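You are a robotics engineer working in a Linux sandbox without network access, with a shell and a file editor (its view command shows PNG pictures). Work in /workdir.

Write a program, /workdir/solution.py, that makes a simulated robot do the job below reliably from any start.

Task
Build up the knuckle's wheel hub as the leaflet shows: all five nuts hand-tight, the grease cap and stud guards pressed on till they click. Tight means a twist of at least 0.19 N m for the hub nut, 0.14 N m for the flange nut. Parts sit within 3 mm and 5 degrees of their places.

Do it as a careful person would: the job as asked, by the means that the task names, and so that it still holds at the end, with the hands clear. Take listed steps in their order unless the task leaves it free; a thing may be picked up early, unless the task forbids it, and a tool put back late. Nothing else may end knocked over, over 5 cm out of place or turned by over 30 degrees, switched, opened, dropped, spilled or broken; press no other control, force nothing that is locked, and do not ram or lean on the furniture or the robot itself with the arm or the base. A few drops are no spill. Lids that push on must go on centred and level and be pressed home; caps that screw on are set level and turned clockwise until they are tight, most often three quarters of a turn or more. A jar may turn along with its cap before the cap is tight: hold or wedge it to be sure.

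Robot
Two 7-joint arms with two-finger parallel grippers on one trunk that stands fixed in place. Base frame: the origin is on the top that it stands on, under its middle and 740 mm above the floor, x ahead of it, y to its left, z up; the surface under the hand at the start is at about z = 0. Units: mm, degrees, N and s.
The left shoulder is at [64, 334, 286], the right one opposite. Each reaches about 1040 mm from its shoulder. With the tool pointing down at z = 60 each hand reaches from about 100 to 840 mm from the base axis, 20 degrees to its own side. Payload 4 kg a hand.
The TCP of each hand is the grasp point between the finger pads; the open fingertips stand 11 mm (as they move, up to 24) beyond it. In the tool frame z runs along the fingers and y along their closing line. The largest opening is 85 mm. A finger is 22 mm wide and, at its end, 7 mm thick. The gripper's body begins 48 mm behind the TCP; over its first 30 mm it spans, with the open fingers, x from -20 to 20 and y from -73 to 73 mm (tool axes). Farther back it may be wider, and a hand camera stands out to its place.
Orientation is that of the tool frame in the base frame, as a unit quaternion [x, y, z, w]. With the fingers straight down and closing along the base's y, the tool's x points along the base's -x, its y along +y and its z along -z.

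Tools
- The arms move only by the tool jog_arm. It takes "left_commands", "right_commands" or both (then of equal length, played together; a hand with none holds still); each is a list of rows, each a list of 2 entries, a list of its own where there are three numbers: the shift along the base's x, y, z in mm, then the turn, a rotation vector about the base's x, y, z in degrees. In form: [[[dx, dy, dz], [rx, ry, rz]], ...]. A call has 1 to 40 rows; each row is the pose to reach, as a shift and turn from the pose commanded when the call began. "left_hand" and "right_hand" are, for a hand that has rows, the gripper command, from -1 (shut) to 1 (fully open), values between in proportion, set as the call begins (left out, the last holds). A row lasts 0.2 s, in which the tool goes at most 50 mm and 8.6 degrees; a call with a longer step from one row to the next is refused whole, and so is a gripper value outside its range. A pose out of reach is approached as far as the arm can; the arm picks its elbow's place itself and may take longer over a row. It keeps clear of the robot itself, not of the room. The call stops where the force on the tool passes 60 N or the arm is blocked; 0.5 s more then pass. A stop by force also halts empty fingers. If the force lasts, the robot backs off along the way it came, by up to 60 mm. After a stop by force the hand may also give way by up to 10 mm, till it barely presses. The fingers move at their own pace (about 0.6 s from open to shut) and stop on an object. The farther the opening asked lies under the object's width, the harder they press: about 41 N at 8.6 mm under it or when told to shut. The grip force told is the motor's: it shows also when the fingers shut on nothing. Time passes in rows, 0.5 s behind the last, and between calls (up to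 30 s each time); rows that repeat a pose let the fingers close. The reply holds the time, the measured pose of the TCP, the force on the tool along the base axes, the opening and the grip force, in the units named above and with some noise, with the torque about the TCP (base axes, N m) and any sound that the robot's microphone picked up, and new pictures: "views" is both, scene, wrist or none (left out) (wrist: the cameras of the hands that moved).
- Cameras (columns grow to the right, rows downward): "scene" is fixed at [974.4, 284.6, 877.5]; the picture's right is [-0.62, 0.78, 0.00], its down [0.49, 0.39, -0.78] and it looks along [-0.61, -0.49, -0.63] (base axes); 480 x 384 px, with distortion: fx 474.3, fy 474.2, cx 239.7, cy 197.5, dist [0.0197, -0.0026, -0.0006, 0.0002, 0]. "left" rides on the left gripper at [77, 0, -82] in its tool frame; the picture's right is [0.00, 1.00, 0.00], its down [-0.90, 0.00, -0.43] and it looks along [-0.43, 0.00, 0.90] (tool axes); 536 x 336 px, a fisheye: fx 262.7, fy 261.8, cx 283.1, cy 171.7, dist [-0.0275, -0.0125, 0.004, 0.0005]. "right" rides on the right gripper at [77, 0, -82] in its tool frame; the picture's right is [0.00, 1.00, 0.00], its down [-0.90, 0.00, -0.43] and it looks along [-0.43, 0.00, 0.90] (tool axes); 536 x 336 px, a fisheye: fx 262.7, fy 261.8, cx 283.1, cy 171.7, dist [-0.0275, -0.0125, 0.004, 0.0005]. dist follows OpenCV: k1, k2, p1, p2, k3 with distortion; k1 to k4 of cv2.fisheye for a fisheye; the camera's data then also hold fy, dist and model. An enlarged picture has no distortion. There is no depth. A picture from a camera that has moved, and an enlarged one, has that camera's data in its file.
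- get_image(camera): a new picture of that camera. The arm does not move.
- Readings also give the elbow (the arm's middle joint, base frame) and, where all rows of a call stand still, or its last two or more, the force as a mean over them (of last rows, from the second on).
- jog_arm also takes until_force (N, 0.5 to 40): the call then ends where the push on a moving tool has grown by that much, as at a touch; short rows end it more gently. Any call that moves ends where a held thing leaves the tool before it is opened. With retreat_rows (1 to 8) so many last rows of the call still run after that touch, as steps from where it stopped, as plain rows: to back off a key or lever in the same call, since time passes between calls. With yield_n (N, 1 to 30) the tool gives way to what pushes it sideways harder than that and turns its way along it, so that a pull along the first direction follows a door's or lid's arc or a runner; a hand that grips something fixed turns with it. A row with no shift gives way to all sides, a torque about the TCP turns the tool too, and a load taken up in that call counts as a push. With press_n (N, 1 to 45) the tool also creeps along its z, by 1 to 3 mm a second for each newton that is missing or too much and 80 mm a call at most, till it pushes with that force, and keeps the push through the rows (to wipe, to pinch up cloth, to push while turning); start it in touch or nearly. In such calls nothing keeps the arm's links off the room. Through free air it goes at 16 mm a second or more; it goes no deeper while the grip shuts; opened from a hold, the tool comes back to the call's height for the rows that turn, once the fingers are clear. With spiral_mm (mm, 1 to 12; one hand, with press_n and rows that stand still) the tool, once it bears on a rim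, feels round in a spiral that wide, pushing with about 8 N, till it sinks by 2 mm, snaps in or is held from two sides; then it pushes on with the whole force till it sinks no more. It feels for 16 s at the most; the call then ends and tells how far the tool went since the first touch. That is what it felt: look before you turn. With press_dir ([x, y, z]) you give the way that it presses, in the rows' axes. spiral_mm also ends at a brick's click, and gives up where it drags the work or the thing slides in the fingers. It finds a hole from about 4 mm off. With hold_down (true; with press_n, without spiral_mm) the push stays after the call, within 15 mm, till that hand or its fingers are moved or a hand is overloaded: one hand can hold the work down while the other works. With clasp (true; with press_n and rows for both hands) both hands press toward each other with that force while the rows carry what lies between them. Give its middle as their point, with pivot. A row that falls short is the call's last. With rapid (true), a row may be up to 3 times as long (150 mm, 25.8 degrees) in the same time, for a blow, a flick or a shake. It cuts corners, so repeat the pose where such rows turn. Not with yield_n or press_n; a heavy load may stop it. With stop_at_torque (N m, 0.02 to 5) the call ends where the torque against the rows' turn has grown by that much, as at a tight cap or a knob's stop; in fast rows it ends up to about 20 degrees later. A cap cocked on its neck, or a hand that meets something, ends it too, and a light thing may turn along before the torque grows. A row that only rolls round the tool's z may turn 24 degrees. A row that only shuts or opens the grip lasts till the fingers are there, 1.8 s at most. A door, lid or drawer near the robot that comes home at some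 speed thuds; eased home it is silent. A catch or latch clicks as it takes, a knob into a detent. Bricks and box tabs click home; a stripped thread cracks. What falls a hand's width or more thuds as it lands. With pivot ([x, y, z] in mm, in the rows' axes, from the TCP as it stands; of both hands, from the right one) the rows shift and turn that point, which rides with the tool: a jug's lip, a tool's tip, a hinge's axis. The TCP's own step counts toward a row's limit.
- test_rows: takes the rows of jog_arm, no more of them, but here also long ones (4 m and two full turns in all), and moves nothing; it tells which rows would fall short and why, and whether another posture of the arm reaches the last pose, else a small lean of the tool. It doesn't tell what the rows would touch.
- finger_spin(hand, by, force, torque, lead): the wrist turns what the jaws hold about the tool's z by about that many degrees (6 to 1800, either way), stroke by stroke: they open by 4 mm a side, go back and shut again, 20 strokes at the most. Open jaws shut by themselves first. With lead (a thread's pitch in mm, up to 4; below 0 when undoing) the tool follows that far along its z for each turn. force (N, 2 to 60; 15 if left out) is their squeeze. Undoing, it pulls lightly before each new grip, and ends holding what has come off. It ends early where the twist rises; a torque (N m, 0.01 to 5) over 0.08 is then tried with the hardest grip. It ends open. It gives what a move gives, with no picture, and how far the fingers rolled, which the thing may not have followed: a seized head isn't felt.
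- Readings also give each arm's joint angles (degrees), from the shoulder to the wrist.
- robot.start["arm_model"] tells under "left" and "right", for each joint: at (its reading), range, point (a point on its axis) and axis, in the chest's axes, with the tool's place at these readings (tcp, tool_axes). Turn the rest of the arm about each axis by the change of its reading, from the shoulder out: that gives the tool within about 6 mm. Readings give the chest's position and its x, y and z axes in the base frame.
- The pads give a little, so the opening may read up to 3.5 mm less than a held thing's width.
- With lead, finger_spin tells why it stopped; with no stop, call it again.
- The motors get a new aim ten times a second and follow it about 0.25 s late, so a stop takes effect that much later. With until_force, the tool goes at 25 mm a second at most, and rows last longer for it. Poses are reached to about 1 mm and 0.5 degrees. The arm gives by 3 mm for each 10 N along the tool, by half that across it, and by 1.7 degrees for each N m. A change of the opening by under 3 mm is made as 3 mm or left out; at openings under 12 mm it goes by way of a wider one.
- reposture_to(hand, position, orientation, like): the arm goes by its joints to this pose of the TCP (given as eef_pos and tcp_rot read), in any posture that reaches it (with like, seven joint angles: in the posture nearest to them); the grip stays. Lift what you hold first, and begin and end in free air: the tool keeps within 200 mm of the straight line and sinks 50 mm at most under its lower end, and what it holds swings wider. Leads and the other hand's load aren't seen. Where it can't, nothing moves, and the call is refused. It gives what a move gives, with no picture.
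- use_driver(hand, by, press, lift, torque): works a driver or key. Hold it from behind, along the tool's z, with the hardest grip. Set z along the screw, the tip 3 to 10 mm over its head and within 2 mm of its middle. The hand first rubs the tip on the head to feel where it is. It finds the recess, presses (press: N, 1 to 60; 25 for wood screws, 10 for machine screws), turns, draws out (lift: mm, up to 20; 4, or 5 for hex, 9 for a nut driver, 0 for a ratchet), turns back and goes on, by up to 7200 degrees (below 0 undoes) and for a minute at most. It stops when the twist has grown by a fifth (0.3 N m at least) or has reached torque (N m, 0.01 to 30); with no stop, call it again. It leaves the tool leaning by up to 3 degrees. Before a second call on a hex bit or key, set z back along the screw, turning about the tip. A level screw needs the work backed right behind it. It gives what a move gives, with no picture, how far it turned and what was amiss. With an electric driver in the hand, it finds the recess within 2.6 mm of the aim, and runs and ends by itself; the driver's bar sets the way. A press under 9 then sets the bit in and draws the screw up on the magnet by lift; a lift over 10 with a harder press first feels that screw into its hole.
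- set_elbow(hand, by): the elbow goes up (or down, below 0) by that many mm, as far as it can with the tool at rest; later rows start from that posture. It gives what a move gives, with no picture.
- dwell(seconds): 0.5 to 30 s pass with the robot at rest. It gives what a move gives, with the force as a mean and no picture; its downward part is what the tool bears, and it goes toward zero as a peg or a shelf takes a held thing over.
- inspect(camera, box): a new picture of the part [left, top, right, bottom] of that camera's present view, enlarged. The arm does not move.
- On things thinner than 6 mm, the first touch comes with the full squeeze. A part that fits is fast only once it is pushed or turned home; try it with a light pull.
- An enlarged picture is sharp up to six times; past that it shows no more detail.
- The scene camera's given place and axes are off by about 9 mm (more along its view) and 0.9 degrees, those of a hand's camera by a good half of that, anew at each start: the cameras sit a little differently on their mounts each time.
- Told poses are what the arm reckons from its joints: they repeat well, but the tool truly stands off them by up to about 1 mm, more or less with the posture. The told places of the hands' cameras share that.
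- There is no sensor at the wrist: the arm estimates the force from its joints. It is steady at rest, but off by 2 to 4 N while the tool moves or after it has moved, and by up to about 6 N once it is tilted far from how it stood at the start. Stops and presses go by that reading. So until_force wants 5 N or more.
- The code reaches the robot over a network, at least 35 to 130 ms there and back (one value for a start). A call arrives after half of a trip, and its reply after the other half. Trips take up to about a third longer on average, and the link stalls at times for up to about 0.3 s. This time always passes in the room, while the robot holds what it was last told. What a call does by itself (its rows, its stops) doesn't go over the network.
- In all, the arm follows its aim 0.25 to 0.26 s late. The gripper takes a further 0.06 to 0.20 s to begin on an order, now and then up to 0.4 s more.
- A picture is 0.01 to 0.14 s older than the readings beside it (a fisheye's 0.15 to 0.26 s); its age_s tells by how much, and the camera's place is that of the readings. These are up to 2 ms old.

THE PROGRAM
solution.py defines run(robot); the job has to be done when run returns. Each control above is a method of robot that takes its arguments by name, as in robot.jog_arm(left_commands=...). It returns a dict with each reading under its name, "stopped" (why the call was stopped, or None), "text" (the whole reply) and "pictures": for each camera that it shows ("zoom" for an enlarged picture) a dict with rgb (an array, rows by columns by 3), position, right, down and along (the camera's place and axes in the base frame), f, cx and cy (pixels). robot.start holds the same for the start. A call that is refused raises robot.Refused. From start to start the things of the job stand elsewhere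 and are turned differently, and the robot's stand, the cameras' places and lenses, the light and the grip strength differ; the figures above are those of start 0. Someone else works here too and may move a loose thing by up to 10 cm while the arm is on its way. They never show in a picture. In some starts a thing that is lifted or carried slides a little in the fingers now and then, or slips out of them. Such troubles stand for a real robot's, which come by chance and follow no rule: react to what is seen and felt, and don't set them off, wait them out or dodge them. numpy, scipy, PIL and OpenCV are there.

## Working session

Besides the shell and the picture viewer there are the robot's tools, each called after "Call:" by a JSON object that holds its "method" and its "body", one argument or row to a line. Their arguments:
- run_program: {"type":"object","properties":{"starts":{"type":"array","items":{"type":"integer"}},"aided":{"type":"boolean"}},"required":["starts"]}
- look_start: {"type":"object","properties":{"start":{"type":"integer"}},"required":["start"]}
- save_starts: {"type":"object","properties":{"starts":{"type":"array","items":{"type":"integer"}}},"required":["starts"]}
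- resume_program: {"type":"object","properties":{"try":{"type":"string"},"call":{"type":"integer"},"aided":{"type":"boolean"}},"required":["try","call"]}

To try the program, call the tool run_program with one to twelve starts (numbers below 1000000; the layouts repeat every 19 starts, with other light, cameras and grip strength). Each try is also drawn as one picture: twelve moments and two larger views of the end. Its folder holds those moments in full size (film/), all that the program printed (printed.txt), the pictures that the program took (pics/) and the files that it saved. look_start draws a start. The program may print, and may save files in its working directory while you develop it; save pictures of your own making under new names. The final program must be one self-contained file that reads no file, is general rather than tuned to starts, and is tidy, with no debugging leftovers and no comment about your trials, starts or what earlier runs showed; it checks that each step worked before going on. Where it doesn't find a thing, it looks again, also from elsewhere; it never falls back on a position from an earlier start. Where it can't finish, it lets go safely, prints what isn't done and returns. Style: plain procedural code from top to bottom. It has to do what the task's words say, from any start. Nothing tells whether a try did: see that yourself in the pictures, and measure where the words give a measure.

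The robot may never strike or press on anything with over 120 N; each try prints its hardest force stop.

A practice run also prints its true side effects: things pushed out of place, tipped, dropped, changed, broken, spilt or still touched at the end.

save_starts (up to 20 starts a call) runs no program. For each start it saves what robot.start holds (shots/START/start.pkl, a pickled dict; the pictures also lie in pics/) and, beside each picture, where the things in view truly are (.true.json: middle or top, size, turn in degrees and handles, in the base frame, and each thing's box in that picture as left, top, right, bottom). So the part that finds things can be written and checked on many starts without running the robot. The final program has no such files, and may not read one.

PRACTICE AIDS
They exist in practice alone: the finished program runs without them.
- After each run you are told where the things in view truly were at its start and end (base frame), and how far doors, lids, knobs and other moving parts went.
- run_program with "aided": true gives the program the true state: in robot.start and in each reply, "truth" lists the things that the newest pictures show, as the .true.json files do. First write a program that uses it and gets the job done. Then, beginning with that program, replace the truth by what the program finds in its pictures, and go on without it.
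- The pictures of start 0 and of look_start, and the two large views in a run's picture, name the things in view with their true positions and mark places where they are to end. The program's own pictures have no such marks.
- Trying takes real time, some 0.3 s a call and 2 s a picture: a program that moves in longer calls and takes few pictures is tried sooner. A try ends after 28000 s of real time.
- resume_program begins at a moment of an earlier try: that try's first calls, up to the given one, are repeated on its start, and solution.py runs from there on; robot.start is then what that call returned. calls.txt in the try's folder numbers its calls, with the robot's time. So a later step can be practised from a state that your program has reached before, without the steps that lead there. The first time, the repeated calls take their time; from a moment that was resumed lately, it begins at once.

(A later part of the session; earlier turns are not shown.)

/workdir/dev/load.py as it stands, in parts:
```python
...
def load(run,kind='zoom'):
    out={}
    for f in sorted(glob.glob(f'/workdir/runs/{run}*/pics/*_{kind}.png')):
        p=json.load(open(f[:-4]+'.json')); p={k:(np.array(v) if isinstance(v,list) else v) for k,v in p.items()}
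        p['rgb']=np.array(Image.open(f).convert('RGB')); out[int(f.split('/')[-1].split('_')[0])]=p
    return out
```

View /workdir/v/a.png

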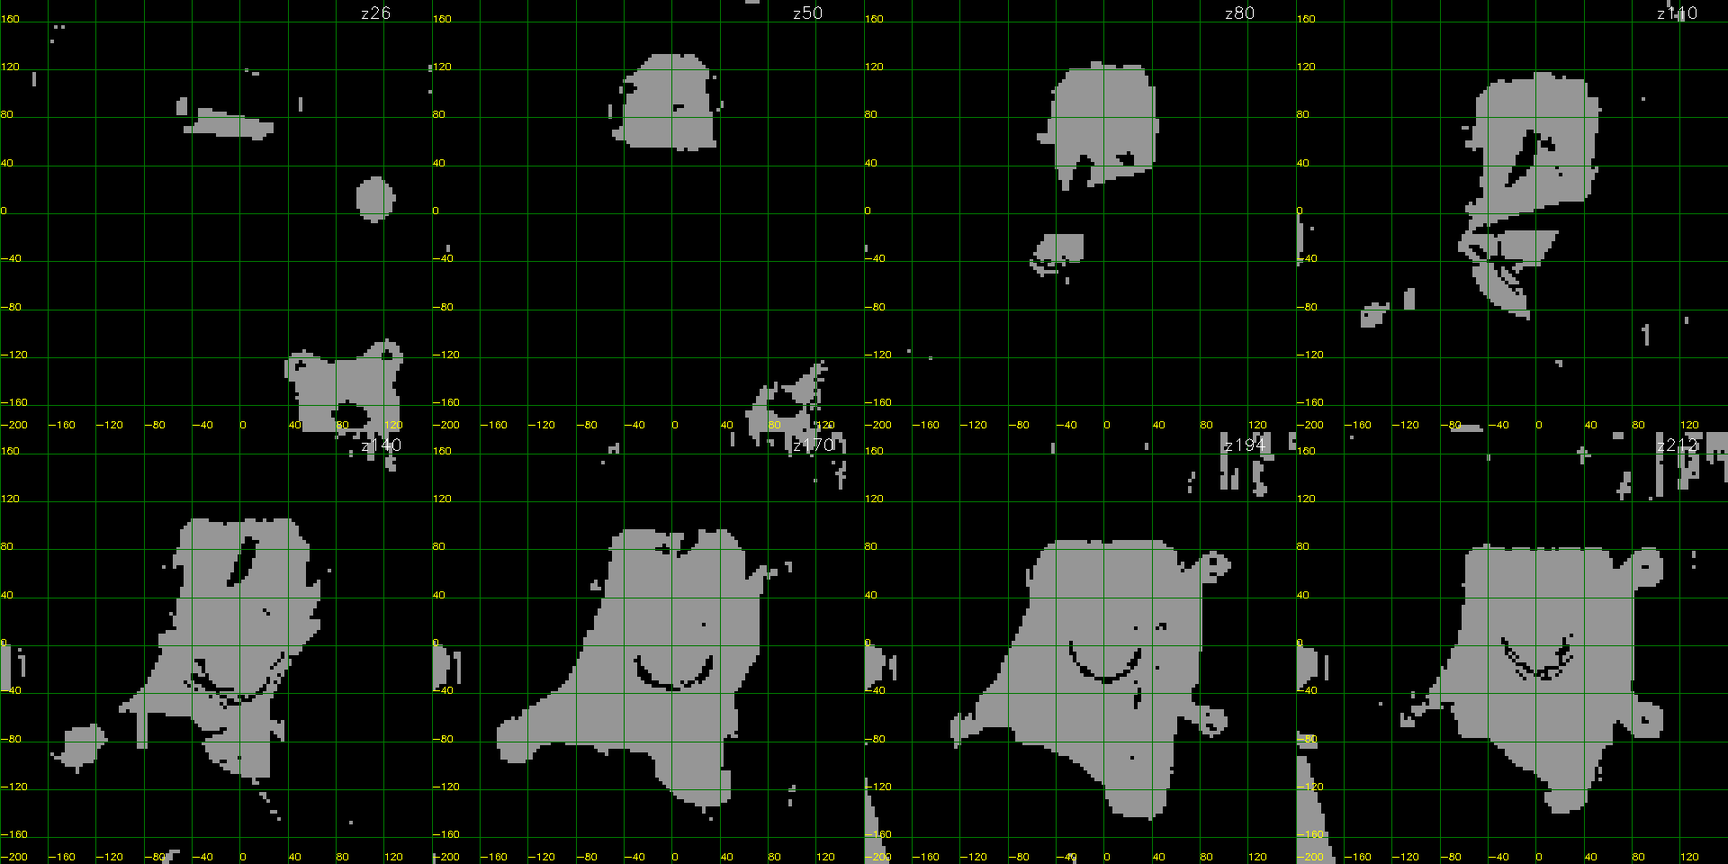

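```bash
cd /workdir; ls; ls dev dev/v runs; cat dev/base0.py; cat dev/cal0.py; cat dev/meas.py; cat dev/load.py; cat dev/sheet.py
```

```text
dev
pics
runs
shots
solution.py
start0
v
dev:
base0.py
cal0.py
load.py
meas.py
sheet.py
x1.npy

runs:
002_start1
003_start1
004_start1
005_start1
006_start1
007_start1
008_start1
import numpy as np, pickle, time
from scipy.spatial.transform import Rotation as Rot
S={}
LOG=[]
MODEL={}
def note(r):
    S.update({k:v for k,v in r.items() if k!='pictures'})
    return r
def pose(h):
    return np.array(S[h+'_eef_pos'],float), Rot.from_quat(S[h+'_tcp_rot'])
def down(yaw=0,tilt=0):
    return Rot.from_euler('z',yaw,degrees=True)*Rot.from_euler('y',tilt,degrees=True)*Rot.from_quat([1,0,0,0])
def move(robot,h,p,R=None,step=45,rest=0,**kw):
    p0,R0=pose(h)
    R=R0 if R is None else R
    d=np.array(p,float)-p0; rv=(R*R0.inv()).as_rotvec(degrees=True)
    n=int(max(1,np.ceil(np.linalg.norm(d)/step),np.ceil(np.linalg.norm(rv)/8)))
    rows=[[list(map(float,d*(i+1)/n)),list(map(float,rv*(i+1)/n))] for i in range(n)]
    rows+=[rows[-1]]*rest
    r=note(robot.jog_arm(**{h+'_commands':rows},**kw))
    print('move',h,np.round(p,1),'->',S[h+'_eef_pos'],S[h+'_tcp_rot'],S[h+'_joint angles'],S[h+'_elbow'],S[h+'_force'],S[h+'_opening'],r['stopped'],S['clock'])
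    return r
def shot(robot,h,box=None,tag=''):
    r=robot.get_image(camera=h) if box is None else robot.inspect(camera=h,box=[int(round(b)) for b in box])
    p=r['pictures'][h if box is None else 'zoom']
    LOG.append(dict(tag=tag,hand=h,pic=p,state=dict(S),box=box))
    return p
def dump(name='log.pkl'):
    pickle.dump(LOG,open(name,'wb'))
def proj_raw(p,X):
    d=np.array(X,float)-p['position']
    x,y,z=d@p['right'],d@p['down'],d@p['along']
    r=np.hypot(x,y); th=np.arctan2(r,z); k=p['dist']
    td=th*(1+k[0]*th**2+k[1]*th**4+k[2]*th**6+k[3]*th**8)
    return np.array([p['cx']+p['f']*td*x/r,p['cy']+p['fy']*td*y/r])
def zoom_at(robot,h,X,half,tag=''):
    p,R=pose(h); M=R.as_matrix()
    c=dict(robot.start['pictures'][h]); c['position']=p+M@[77,0,-82]; c['right']=M@[0,1,0]; c['down']=M@[-.9033,0,-.429]; c['along']=M@[-.429,0,.9033]
    u=proj_raw(c,X); s=half/np.linalg.norm(np.array(X)-c['position'])*c['f']
    box=[max(0,u[0]-s),max(0,u[1]-s),min(536,u[0]+s),min(336,u[1]+s)]
    if box[2]-box[0]<8 or box[3]-box[1]<8: return None
    return shot(robot,h,box,tag)
def repost(robot,h,p,yaw,tilt=0):
    b=np.array([60,330 if h=='left' else -330]); az=np.degrees(np.arctan2(p[1]-b[1],p[0]-b[0]))
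    sg=-1 if h=='left' else 1
    rel=(yaw-az+180)%360-180
    r=note(robot.reposture_to(hand=h,position=list(map(float,p)),orientation=list(map(float,down(yaw,tilt).as_quat())),like=[float(sg*az),10,0,90,0,80,float(sg*rel)]))
    print('repost',h,p,'->',S[h+'_eef_pos'],S[h+'_tcp_rot'],S[h+'_joint angles'],S[h+'_elbow'],r['stopped'],S['clock'])
    return r
import pickle,sys,numpy as np,cv2,time
from scipy.spatial.transform import Rotation as Rot
from scipy.optimize import least_squares
np.set_printoptions(precision=2,suppress=True,linewidth=150)
NOM=np.array([[0,1,0],[-.9033,0,-.429],[-.429,0,.9033]]).T
NOM=Rot.from_matrix(NOM).as_matrix()
def told(e,mode):
    p=e['pic']
    if mode=='cam':
        return np.array(p['position']),Rot.from_matrix(np.array([p['right'],p['down'],p['along']]).T).as_matrix()
    s=e['state'];h=e['hand']
    R=Rot.from_quat(s[h+'_tcp_rot']).as_matrix()
    return np.array(s[h+'_eef_pos'])+R@[77,0,-82],R@NOM
def cam(e,x,mode='cam'):
    t,C=told(e,mode); p=e['pic']
    return dict(t=t+C@x[:3],C=C@Rot.from_rotvec(x[3:6],degrees=True).as_matrix(),f=p['f'],cx=p['cx'],cy=p['cy'],rgb=p['rgb'])
def proj(c,X):
    d=(X-c['t'])@c['C']
    return np.stack([c['cx']+c['f']*d[...,0]/d[...,2],c['cy']+c['f']*d[...,1]/d[...,2]],-1)
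def back(c,u,z):
    d=np.stack([(u[...,0]-c['cx'])/c['f'],(u[...,1]-c['cy'])/c['f'],np.ones(u.shape[:-1])],-1)@c['C'].T
    return c['t']+d*((z-c['t'][2])/d[...,2])[...,None]
def ortho(c,ctr,half,res,z):
    g=np.arange(-half,half,res)
    X=np.stack([ctr[0]+g[:,None]+0*g[None],ctr[1]+g[None]+0*g[:,None],z+0*g[:,None]*g[None]],-1)
    u=proj(c,X).astype(np.float32)
    return cv2.remap(c['rgb'],u[...,0],u[...,1],cv2.INTER_LINEAR),X
def tex(im):
    f=im.astype(np.float32); g=np.log(f.sum(-1)+10)
    s=f.sum(-1)+1; ch=cv2.GaussianBlur((f[...,0]-f[...,2])/s,(0,0),1.5); sm=cv2.GaussianBlur(s,(0,0),1)
    med=np.median(ch[s>100]); m=(abs(ch-med)<0.045)&(s>100)
    m=cv2.erode(m.astype(np.uint8),np.ones((7,7)))>0
    w=m.astype(np.float32)
    hp=cv2.GaussianBlur(g,(0,0),1.0)-cv2.GaussianBlur(g*w,(0,0),5)/(cv2.GaussianBlur(w,(0,0),5)+1e-4)
    return hp*w,m
def match(E,x,ctr,srch,mode,res=0.7,hw=24):
    cs=[cam(e,x,mode) for e in E]
    O=[ortho(c,ctr,180,res,x[6]) for c in cs]; T=[tex(o[0]) for o in O]; X=O[0][1]
    n=X.shape[0]; s=int(srch/res); out=[]
    for i in range(len(E)):
      for j in range(i+1,len(E)):
        for a in range(hw+s,n-hw-s,hw*3//2):
          for b in range(hw+s,n-hw-s,hw*3//2):
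            if T[i][1][a-hw:a+hw,b-hw:b+hw].mean()<0.97 or T[j][1][a-hw:a+hw,b-hw:b+hw].mean()<0.9: continue
            r=cv2.matchTemplate(T[j][0][a-hw-s:a+hw+s,b-hw-s:b+hw+s],T[i][0][a-hw:a+hw,b-hw:b+hw],cv2.TM_CCOEFF_NORMED)
            p,q=np.unravel_index(r.argmax(),r.shape)
            if r[p,q]<0.6 or not(0<p<2*s and 0<q<2*s): continue
            g=np.array([r[p+1,q]-r[p-1,q],r[p,q+1]-r[p,q-1]])/2
            h=(r[p+1,q+1]+r[p-1,q-1]-r[p+1,q-1]-r[p-1,q+1])/4
            H=-np.array([[r[p+1,q]+r[p-1,q]-2*r[p,q],h],[h,r[p,q+1]+r[p,q-1]-2*r[p,q]]])
            if np.linalg.eigvalsh(H)[0]<0.003: continue
            d=(np.array([p,q])-s+np.linalg.solve(H,g))*res
            out.append((i,j,*proj(cs[i],X[a,b]),*proj(cs[j],X[a,b]+[d[0],d[1],0]),r[p,q]))
    return np.array(out)
def solve(E,M,x,mode):
    def f(x):
        A=np.zeros((len(M),3));B=A.copy()
        for k,e in enumerate(E):
            c=cam(e,x,mode); m=M[:,0]==k; A[m]=back(c,M[m,2:4],x[6]); m=M[:,1]==k; B[m]=back(c,M[m,4:6],x[6])
        return (A-B)[:,:2].ravel()
    r=least_squares(f,x,loss='cauchy',f_scale=0.5)
    return r.x,r.fun.reshape(-1,2)
if __name__=='__main__':
  L=pickle.load(open('runs/005_start1/log.pkl','rb'))
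  E=[e for e in L if e['tag']=='C' and e['box'] is not None]
  for mode in ['cam','tcp']:
    x=np.zeros(7);t=time.time()
    for s in [20,4,3]:
        M=match(E,x,[340,50],s,mode); x,r=solve(E,M,x,mode)
        print(mode,len(M),x,np.percentile(np.hypot(*r.T),[25,50,75,90]),time.time()-t)
    for i in range(6):
        print([np.median(r[(M[:,0]==i)&(M[:,1]==j)],0) for j in range(i+1,6) if ((M[:,0]==i)&(M[:,1]==j)).any()])
import sys,pickle,numpy as np,cv2
sys.path.insert(0,'/workdir/dev')
import cal0
from cal0 import proj,back
from load import load
from sheet import sheet
from scipy.spatial.transform import Rotation as Rot
from scipy.optimize import least_squares
def C(p,x): return cal0.cam(dict(pic=p),x,'cam')
def plane(c,o,a,b,half,n=600,grid=10):
    g=(np.arange(n)+.5)/n*2*half-half
    X=np.array(o,float)+g[None,:,None]*np.array(a,float)-g[:,None,None]*np.array(b,float)
    u=proj(c,X).astype(np.float32)
    im=cv2.remap(c['rgb'],u[...,0],u[...,1],cv2.INTER_CUBIC)
    im=(255*(im/255.)**0.8).astype(np.uint8)
    if grid:
        ov=im.copy()
        for k in range(-int(half//grid),int(half//grid)+1):
            q=int(round((k*grid+half)/2/half*n-.5))
            col=(0,255,255) if k==0 else (0,255,0)
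            cv2.line(ov,(q,0),(q,n),col,1); cv2.line(ov,(0,q),(n,q),col,1)
            cv2.putText(im,str(k*grid),(q+1,10),0,0.33,(255,255,255)); cv2.putText(im,str(-k*grid),(0,q-1),0,0.33,(255,255,255))
        im=cv2.addWeighted(im,.72,ov,.28,0)
    return im
def top(c,o,half,yaw=0,**k):
    t=np.radians(yaw)
    return plane(c,o,[np.cos(t),np.sin(t),0],[-np.sin(t),np.cos(t),0],half,**k)
def side(c,o,half,**k):
    d=np.array(o)-c['t']; a=np.array([d[1],-d[0],0]); a/=np.linalg.norm(a)
    return plane(c,o,a,[0,0,1],half,**k)
X1=np.array([2.03,2.0,0,0,0,0,0.])
from scipy.ndimage import map_coordinates
def snap(c,P,T,reach):
    if 'log' not in c: c['log']=cv2.GaussianBlur(np.log(c['rgb'].astype(np.float32)+20),(0,0),0.9)
    u=proj(c,P); t=proj(c,P+T*.01)-u; t/=np.linalg.norm(t,axis=1)[:,None]; n=np.stack([t[:,1],-t[:,0]],1)
    s=np.arange(-reach-1,reach+1.01,.5)
    q=(u[:,None]+s[None,:,None]*n[:,None]).astype(np.float32)
    v=cv2.remap(c['log'],q[...,0],q[...,1],cv2.INTER_LINEAR)
    g=np.linalg.norm(v[:,2:]-v[:,:-2],axis=2); s=s[1:-1]
    k=(g*np.exp(-.5*(s/reach)**2)).argmax(1); i=np.arange(len(k))
    ok=(k>0)&(k<len(s)-1)&(u>3).all(1)&(u<532).all(1); k=np.clip(k,1,len(s)-2)
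    a,b,cc=g[i,k-1],g[i,k],g[i,k+1]; d=np.clip((a-cc)/(2*(a-2*b+cc)-1e-9),-1,1)
    return u+(s[k]+d*.5)[:,None]*n,n,ok*np.minimum(b/0.03,1)
def circ(p,n=60):
    a=np.arange(n)*2*np.pi/n
    return np.stack([p[0]+p[3]*np.cos(a),p[1]+p[3]*np.sin(a),p[2]+0*a],1),np.stack([-np.sin(a),np.cos(a),0*a],1)
def fitcirc(cs,p,reaches=(6,4,3,2,2)):
    p=np.array(p,float)
    for re in reaches:
        D=[snap(c,*circ(p),re) for c in cs]
        f=lambda p:np.concatenate([((proj(c,circ(p)[0])-q)*n).sum(1)*w for c,(q,n,w) in zip(cs,D)])
        r=least_squares(f,p,loss='cauchy',f_scale=.7); p=r.x
    return p.round(2),np.median(abs(r.fun)).round(2)
def tri(cs,us):
    A=np.zeros((3,3));b=np.zeros(3)
    for c,u in zip(cs,us):
        d=c['C']@[(u[0]-c['cx'])/c['f'],(u[1]-c['cy'])/c['f'],1]; d/=np.linalg.norm(d); M=np.eye(3)-np.outer(d,d); A+=M;b+=M@c['t']
    return np.linalg.solve(A,b).round(1)
def draw(c,curves,scale=1):
    im=cv2.resize(c['rgb'],None,fx=scale,fy=scale,interpolation=cv2.INTER_CUBIC)
    for P in curves:
        for u in proj(c,P): cv2.circle(im,tuple(np.round((u+.5)*scale-.5).astype(int).tolist()),0,(255,0,0),1)
    return im
import json,glob,numpy as np
from PIL import Image
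def load(run,kind='zoom'):
    out={}
    for f in sorted(glob.glob(f'/workdir/runs/{run}*/pics/*_{kind}.png')):
        p=json.load(open(f[:-4]+'.json')); p={k:(np.array(v) if isinstance(v,list) else v) for k,v in p.items()}
        p['rgb']=np.array(Image.open(f).convert('RGB')); out[int(f.split('/')[-1].split('_')[0])]=p
    return out
import sys,glob,numpy as np
from PIL import Image, ImageDraw
def sheet(ims,out,cols=3,scale=1.0,labels=None):
    ims=[Image.fromarray(i) if isinstance(i,np.ndarray) else i for i in ims]
    w=int(max(i.width for i in ims)*scale);h=int(max(i.height for i in ims)*scale)
    rows=(len(ims)+cols-1)//cols
    S=Image.new('RGB',(w*cols,h*rows))
    for k,i in enumerate(ims):
        i=i.convert('RGB').resize((int(i.width*scale),int(i.height*scale)),Image.LANCZOS)
        if labels: ImageDraw.Draw(i).text((3,3),str(labels[k]),fill=(255,255,0))
        S.paste(i,((k%cols)*w,(k//cols)*h))
    S.save(out)
if __name__=='__main__':
    out,cols,scale=sys.argv[1],int(sys.argv[2]),float(sys.argv[3])
    fs=sys.argv[4:]
    sheet([Image.open(f) for f in fs],out,cols,scale,[f.split('/')[-1] for f in fs])ls: cannot access 'dev/v': No such file or directory
```

```bash
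cd /workdir; cat shots/1/pics/000_scene.true.json | head -c 5000; echo; cat solution.py | tail -60
```

```text
{"time_s": 0.0, "things": [{"name": "splash shield", "centre": [242.0, -581.0, 8.0], "size": [168.0, 168.0, 16.0], "yaw": -2.0, "tilt": 0, "foot_top_z": [0.0, 16.0], "box": [116, 264, 184, 302]}, {"name": "bearing unit", "centre": [405.0, -465.0, 24.0], "size": [110.0, 96.0, 48.0], "yaw": -82.0, "tilt": 0, "foot_top_z": [0.0, 48.0], "box": [192, 272, 245, 302]}, {"name": "grease seal", "centre": [410.0, -659.0, 4.0], "size": [57.0, 57.0, 8.0], "yaw": 4.0, "tilt": 0, "foot_top_z": [0.0, 8.0], "box": [140, 315, 164, 332]}, {"name": "wheel hub", "centre": [409.0, -74.0, 38.0], "size": [91.0, 91.0, 76.0], "yaw": 98.0, "tilt": 0, "foot_top_z": [0.0, 76.0], "box": [307, 221, 347, 253]}, {"name": "hub washer", "centre": [215.0, 85.0, 14.0], "size": [32.0, 32.0, 3.0], "yaw": 90.0, "tilt": 0, "foot_top_z": [12.0, 15.0], "box": [312, 212, 321, 216]}, {"name": "guide bush", "centre": [485.0, -288.0, 15.0], "size": [20.0, 20.0, 30.0], "yaw": -124.0, "tilt": 0, "foot_top_z": [0.0, 30.0], "box": [288, 273, 295, 286]}, {"name": "guide bush", "centre": [80.0, -175.0, 15.0], "size": [20.0, 20.0, 30.0], "yaw": 135.0, "tilt": 0, "foot_top_z": [0.0, 30.0], "box": [231, 216, 237, 225]}, {"name": "speed sensor", "centre": [195.0, 176.0, 19.0], "size": [16.0, 16.0, 38.0], "yaw": 60.0, "tilt": 0, "foot_top_z": [0.0, 38.0], "box": [329, 198, 333, 209]}, {"name": "flange nut", "centre": [158.0, -145.0, 7.0], "size": [21.0, 21.0, 13.0], "yaw": 40.0, "tilt": 0, "foot_top_z": [0.0, 13.0]}, {"name": "flange nut", "centre": [244.0, 10.0, 7.0], "size": [21.0, 21.0, 13.0], "yaw": -170.0, "tilt": 0, "foot_top_z": [0.0, 13.0], "box": [304, 221, 311, 227]}, {"name": "flange nut", "centre": [294.0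, -160.0, 7.0], "size": [21.0, 21.0, 13.0], "yaw": -123.0, "tilt": 0, "foot_top_z": [0.0, 13.0]}, {"name": "flange nut", "centre": [450.0, 162.0, 7.0], "size": [21.0, 21.0, 13.0], "yaw": -13.0, "tilt": 0, "foot_top_z": [0.0, 13.0], "box": [384, 229, 390, 236]}, {"name": "hub nut", "centre": [314.0, 173.0, 7.0], "size": [24.0, 28.0, 13.0], "yaw": -91.0, "tilt": 0, "foot_top_z": [0.0, 13.0], "box": [352, 215, 360, 221]}, {"name": "grease cap", "centre": [420.0, -288.0, 12.0], "size": [43.0, 43.0, 24.0], "yaw": -62.0, "tilt": 0, "foot_top_z": [0.0, 24.0], "box": [268, 264, 283, 279]}, {"name": "stud guard", "centre": [281.0, -61.0, 13.0], "size": [17.0, 17.0, 26.0], "yaw": 10.0, "tilt": 0, "foot_top_z": [0.0, 26.0], "box": [298, 227, 302, 235]}, {"name": "stud guard", "centre": [373.0, 92.0, 13.0], "size": [17.0, 17.0, 26.0], "yaw": 174.0, "tilt": 0, "foot_top_z": [0.0, 26.0], "box": [350, 224, 356, 233]}]}
    return Rot.from_euler('z',yaw,degrees=True)*Rot.from_euler('y',tilt,degrees=True)*Rot.from_quat([1,0,0,0])
def move(robot,h,p,R=None,step=45,rest=0,**kw):
    p0,R0=pose(h)
    R=R0 if R is None else R
    d=np.array(p,float)-p0; rv=(R*R0.inv()).as_rotvec(degrees=True)
    n=int(max(1,np.ceil(np.linalg.norm(d)/step),np.ceil(np.linalg.norm(rv)/8)))
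    rows=[[list(map(float,d*(i+1)/n)),list(map(float,rv*(i+1)/n))] for i in range(n)]
    rows+=[rows[-1]]*rest
    r=note(robot.jog_arm(**{h+'_commands':rows},**kw))
    print('move',h,np.round(p,1),'->',S[h+'_eef_pos'],S[h+'_tcp_rot'],S[h+'_joint angles'],S[h+'_elbow'],S[h+'_force'],S[h+'_opening'],r['stopped'],S['clock'])
    return r
def shot(robot,h,box=None,tag=''):
    r=robot.get_image(camera=h) if box is None else robot.inspect(camera=h,box=[int(round(b)) for b in box])
    p=r['pictures'][h if box is None else 'zoom']
    LOG.append(dict(tag=tag,hand=h,pic=p,state=dict(S),box=box))
    return p
def dump(name='log.pkl'):
    pickle.dump(LOG,open(name,'wb'))
def proj_raw(p,X):
    d=np.array(X,float)-p['position']
    x,y,z=d@p['right'],d@p['down'],d@p['along']
    r=np.hypot(x,y); th=np.arctan2(r,z); k=p['dist']
    td=th*(1+k[0]*th**2+k[1]*th**4+k[2]*th**6+k[3]*th**8)
    return np.array([p['cx']+p['f']*td*x/r,p['cy']+p['fy']*td*y/r])
def zoom_at(robot,h,X,half,tag=''):
    p,R=pose(h); M=R.as_matrix()
    c=dict(robot.start['pictures'][h]); c['position']=p+M@[77,0,-82]; c['right']=M@[0,1,0]; c['down']=M@[-.9033,0,-.429]; c['along']=M@[-.429,0,.9033]
    u=proj_raw(c,X); s=half/np.linalg.norm(np.array(X)-c['position'])*c['f']
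    box=[max(0,u[0]-s),max(0,u[1]-s),min(536,u[0]+s),min(336,u[1]+s)]
    if box[2]-box[0]<8 or box[3]-box[1]<8: return None
    return shot(robot,h,box,tag)
def repost(robot,h,p,yaw,tilt=0):
    b=np.array([60,330 if h=='left' else -330]); az=np.degrees(np.arctan2(p[1]-b[1],p[0]-b[0]))
    sg=-1 if h=='left' else 1
    rel=(yaw-az+180)%360-180
    r=note(robot.reposture_to(hand=h,position=list(map(float,p)),orientation=list(map(float,down(yaw,tilt).as_quat())),like=[float(sg*az),10,0,90,0,80,float(sg*rel)]))
    print('repost',h,p,'->',S[h+'_eef_pos'],S[h+'_tcp_rot'],S[h+'_joint angles'],S[h+'_elbow'],r['stopped'],S['clock'])
    return r
def run(robot):
    note(robot.start)
    repost(robot,'left',[330,300,350],0)
    repost(robot,'right',[330,-290,420],0)
    def look(X,yaw,tilt,dist,half,tag,h='right'):
        R=down(yaw,tilt); p=np.array(X)-R.apply([77,0,-82]+dist*np.array([-.33,0,.944]))
        move(robot,h,p,R,rest=3); zoom_at(robot,h,X,half,tag)
    Sn=[273,-215.5,228]
    for yaw,tilt in [(0,0),(0,30),(60,20),(115,10),(115,35),(150,20),(115,-15)]:
        look(Sn,yaw,tilt,215,26,'boss')
    move(robot,'right',[330,-290,420],down(60))
    for X in ([404,-234,215],[404,-364,215]):
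        for yaw,tilt in [(0,10),(70,0),(-70,0)]:
            look(X,yaw,tilt,215,26,'ear')
    for yaw in (-70,0,90):
        look([313,-300,220],yaw,0,330,190,'all')
    move(robot,'right',[420,-290,420],down(60))
    move(robot,'right',[450,-40,300],down(0))
    for X,half in [([450,-40,400],170)]:
        repost(robot,'left',[450,230,420],90,60); zoom_at(robot,'left',X,half,'hand'); shot(robot,'left',None,'hand')
        move(robot,'right',[450,-40,300],down(-90),right_hand=-0.6,rest=3);  zoom_at(robot,'left',X,half,'hand')
    dump()
```

View /workdir/start0/pics/000_scene.png

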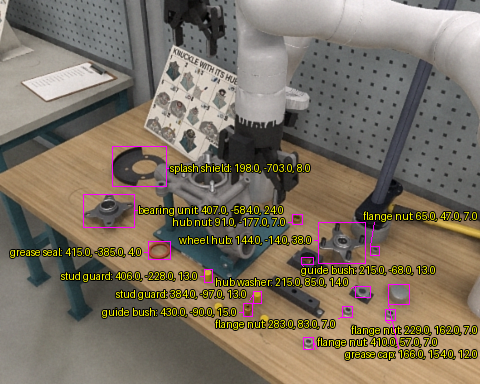

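```bash
cd /workdir; ls v; ls runs/00[3-8]*/pics | head -150 | tr '\n' ' '; python3 - <<'E'
import json,glob
for s in range(19):
    T={}
    t=json.load(open(f'shots/{s}/pics/000_scene.true.json'))['things']
    print(s,' '.join(f"{x['name'].split()[-1][:2] if x['name']!='hub nut' else 'HN'}({x['centre'][0]:.0f},{x['centre'][1]:.0f}{',T' if x['tilt']>5 else ''})" for x in t))
E
```

```text
a.png
b.png
scenes_a.png
scenes_b.png
runs/003_start1/pics: 000_left.json 000_left.png 000_right.json 000_right.png 000_scene.json 000_scene.png 001_zoom.json 001_zoom.png 002_zoom.json 002_zoom.png 003_zoom.json 003_zoom.png 004_zoom.json 004_zoom.png 005_zoom.json 005_zoom.png 006_zoom.json 006_zoom.png 007_zoom.json 007_zoom.png 008_zoom.json 008_zoom.png  runs/004_start1/pics: 000_left.json 000_left.png 000_right.json 000_right.png 000_scene.json 000_scene.png 003_right.json 003_right.png 005_right.json 005_right.png 006_zoom.json 006_zoom.png 009_right.json 009_right.png 010_zoom.json 010_zoom.png 012_right.json 012_right.png 013_zoom.json 013_zoom.png 016_right.json 016_right.png 017_zoom.json 017_zoom.png  runs/005_start1/pics: 000_left.json 000_left.png 000_right.json 000_right.png 000_scene.json 000_scene.png 006_right.json 006_right.png 007_zoom.json 007_zoom.png 009_right.json 009_right.png 010_zoom.json 010_zoom.png 013_right.json 013_right.png 014_zoom.json 014_zoom.png 019_right.json 019_right.png 020_zoom.json 020_zoom.png 022_right.json 022_right.png 023_zoom.json 023_zoom.png 028_right.json 028_right.png 029_zoom.json 029_zoom.png 032_right.json 032_right.png 033_zoom.json 033_zoom.png 035_right.json 035_right.png 036_zoom.json 036_zoom.png 039_right.json 039_right.png 040_zoom.json 040_zoom.png 042_right.json 042_right.png 043_zoom.json 043_zoom.png 046_right.json 046_right.png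 047_zoom.json 047_zoom.png  runs/006_start1/pics: 000_left.json 000_left.png 000_right.json 000_right.png 000_scene.json 000_scene.png 006_zoom.json 006_zoom.png 008_zoom.json 008_zoom.png 009_zoom.json 009_zoom.png 010_zoom.json 010_zoom.png 013_zoom.json 013_zoom.png 015_zoom.json 015_zoom.png 016_zoom.json 016_zoom.png 017_zoom.json 017_zoom.png 018_zoom.json 018_zoom.png 020_zoom.json 020_zoom.png 021_zoom.json 021_zoom.png 022_zoom.json 022_zoom.png 024_zoom.json 024_zoom.png 025_zoom.json 025_zoom.png 029_zoom.json 029_zoom.png 031_zoom.json 031_zoom.png 032_zoom.json 032_zoom.png 033_zoom.json 033_zoom.png 034_zoom.json 034_zoom.png 037_zoom.json 037_zoom.png 038_zoom.json 0 sh(198,-703) un(407,-584) se(415,-385) hu(144,-14) wa(215,85) bu(215,-68,T) bu(430,-90) se(233,-256) nu(410,57) nu(65,47) nu(283,83) nu(229,162) HN(91,-177) ca(166,154) gu(406,-228) gu(384,-97)
1 sh(242,-581) un(405,-465) se(410,-659) hu(409,-74) wa(215,85) bu(485,-288) bu(80,-175) se(195,176) nu(158,-145) nu(244,10) nu(294,-160) nu(450,162) HN(314,173) ca(420,-288) gu(281,-61) gu(373,92)
2 sh(217,-626) un(310,-400) se(396,-636) hu(233,-56) wa(215,185) bu(471,-332) bu(479,-217) se(224,87,T) nu(324,204) nu(147,56) nu(394,-24) nu(443,19) HN(48,82) ca(84,-101) gu(455,103) gu(431,-72)
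3 sh(237,-557) un(437,-494) se(380,-749) hu(155,-88) wa(215,85) bu(368,-128) bu(458,37) se(466,-26) nu(450,-30) nu(449,-263) nu(363,60) nu(276,151) HN(274,236) ca(430,-194) gu(389,8) gu(358,185)
4 sh(217,-525) un(408,-538) se(254,-824) hu(155,-77) wa(215,85) bu(415,-398) bu(432,-247) se(176,80) nu(330,176) nu(301,105) nu(404,-135) nu(144,7) HN(192,20) ca(129,137) gu(381,-2) gu(393,-47)
5 sh(187,-693) un(353,-647) se(241,-545) hu(130,-139) wa(215,85) bu(440,167) bu(469,-143) se(494,7) nu(198,196) nu(259,39) nu(378,60) nu(416,-314) HN(273,-144) ca(423,-28) gu(166,46) gu(395,-140)
6 sh(217,-703) un(419,-533) se(466,-699) hu(215,-65) wa(215,85) bu(91,-11) bu(423,-285) se(130,-127) nu(181,-163) nu(354,169) nu(434,-231) nu(496,-240) HN(414,116) ca(408,-44) gu(442,-368) gu(459,-164)
7 sh(307,-697) un(235,-472) se(366,-509) hu(108,-138) wa(215,85) bu(462,-317) bu(256,-128) se(486,11) nu(457,-402) nu(437,-104) nu(462,-245) nu(374,-153) HN(402,160) ca(144,5) gu(248,9) gu(469,-189)
8 sh(173,-528) un(433,-414) se(447,-559) hu(263,-30) wa(215,135) bu(293,166) bu(381,142) se(183,-275) nu(391,42) nu(469,-208) nu(459,-138) nu(470,134) HN(97,236) ca(381,254) gu(56,-101) gu(450,10)
9 sh(159,-603) un(438,-487) se(407,-620) hu(226,-140,T) wa(215,85) bu(475,-77) bu(57,-239) se(173,-221) nu(403,5) nu(25,-141) nu(414,-274) nu(425,-53) HN(302,193) ca(307,90) gu(388,127) gu(431,-233)
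10 sh(220,-582) un(421,-583) se(263,-753) hu(163,-148) wa(215,85) bu(270,35) bu(458,30) se(211,52) nu(70,-87) nu(287,-54) nu(396,14) nu(460,-291) HN(320,222) ca(420,-142) gu(378,238) gu(297,100)
11 sh(178,-582) un(375,-564) se(416,-712) hu(273,-127,T) wa(215,85) bu(475,-37) bu(384,8) se(267,-20,T) nu(105,-89) nu(365,242) nu(288,152) nu(286,41) HN(195,170) ca(412,77) gu(459,-166) gu(421,-257)
12 sh(225,-552) un(432,-491) se(444,-682) hu(219,34,T) wa(215,85) bu(354,-136) bu(144,149) se(205,-283) nu(154,-112) nu(346,178) nu(431,-366) nu(468,-273) HN(399,77) ca(480,-108) gu(455,-196) gu(394,-185)
13 sh(225,-696) un(435,-463) se(417,-355) hu(165,-96) wa(215,85) bu(190,12) bu(481,33) se(392,-195) nu(277,22) nu(483,-33) nu(119,69) nu(381,154) HN(381,-97) ca(422,73) gu(323,-142) gu(424,-56)
14 sh(218,-541) un(406,-541) se(389,-731) hu(205,-129) wa(215,85) bu(193,28) bu(149,173) se(293,80) nu(379,-77) nu(121,21) nu(348,170) nu(371,-155) HN(498,21) ca(235,225) gu(301,-142) gu(428,1)
15 sh(178,-684) un(336,-484) se(422,-758) hu(138,-89) wa(215,85) bu(480,24) bu(400,4) se(329,98) nu(405,67) nu(129,47) nu(401,-356) nu(462,131) HN(460,-316) ca(429,181) gu(135,8) gu(360,-135)
16 sh(260,-685) un(407,-507) se(436,-731) hu(339,187) wa(215,85) bu(387,-84) bu(91,-59) se(200,124) nu(347,68) nu(159,-165) nu(374,-24) nu(431,-203) HN(143,-71) ca(251,-150) gu(477,-93) gu(448,-259)
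17 sh(193,-532) un(407,-520) se(404,-687) hu(145,49) wa(215,135) bu(101,-40) bu(180,-51) se(222,-75) nu(458,-86) nu(475,-270) nu(367,107) nu(404,-202) HN(129,184) ca(286,261) gu(395,-47) gu(259,-61)
18 sh(246,-597) un(412,-616) se(433,-471) hu(81,-125) wa(215,85) bu(282,16) bu(171,17) se(283,-36) nu(457,-329) nu(379,-46) nu(462,-248) nu(379,-161) HN(111,58) ca(319,132) gu(445,-134) gu(265,-166)
```

```bash
cd /workdir; ls runs/007_start1/pics/*zoom.png | wc -l; python3 dev/sheet.py v/a.png 3 0.9 runs/005_start1/pics/{007,010,020,029,033,040}_zoom.png; python3 dev/sheet.py v/b.png 7 0.38 runs/007_start1/pics/*zoom.png; python3 -c "
from PIL import Image
print(Image.open('v/a.png').size,Image.open('v/b.png').size)"
```

```text
17
(1446, 964) (1421, 609)
```

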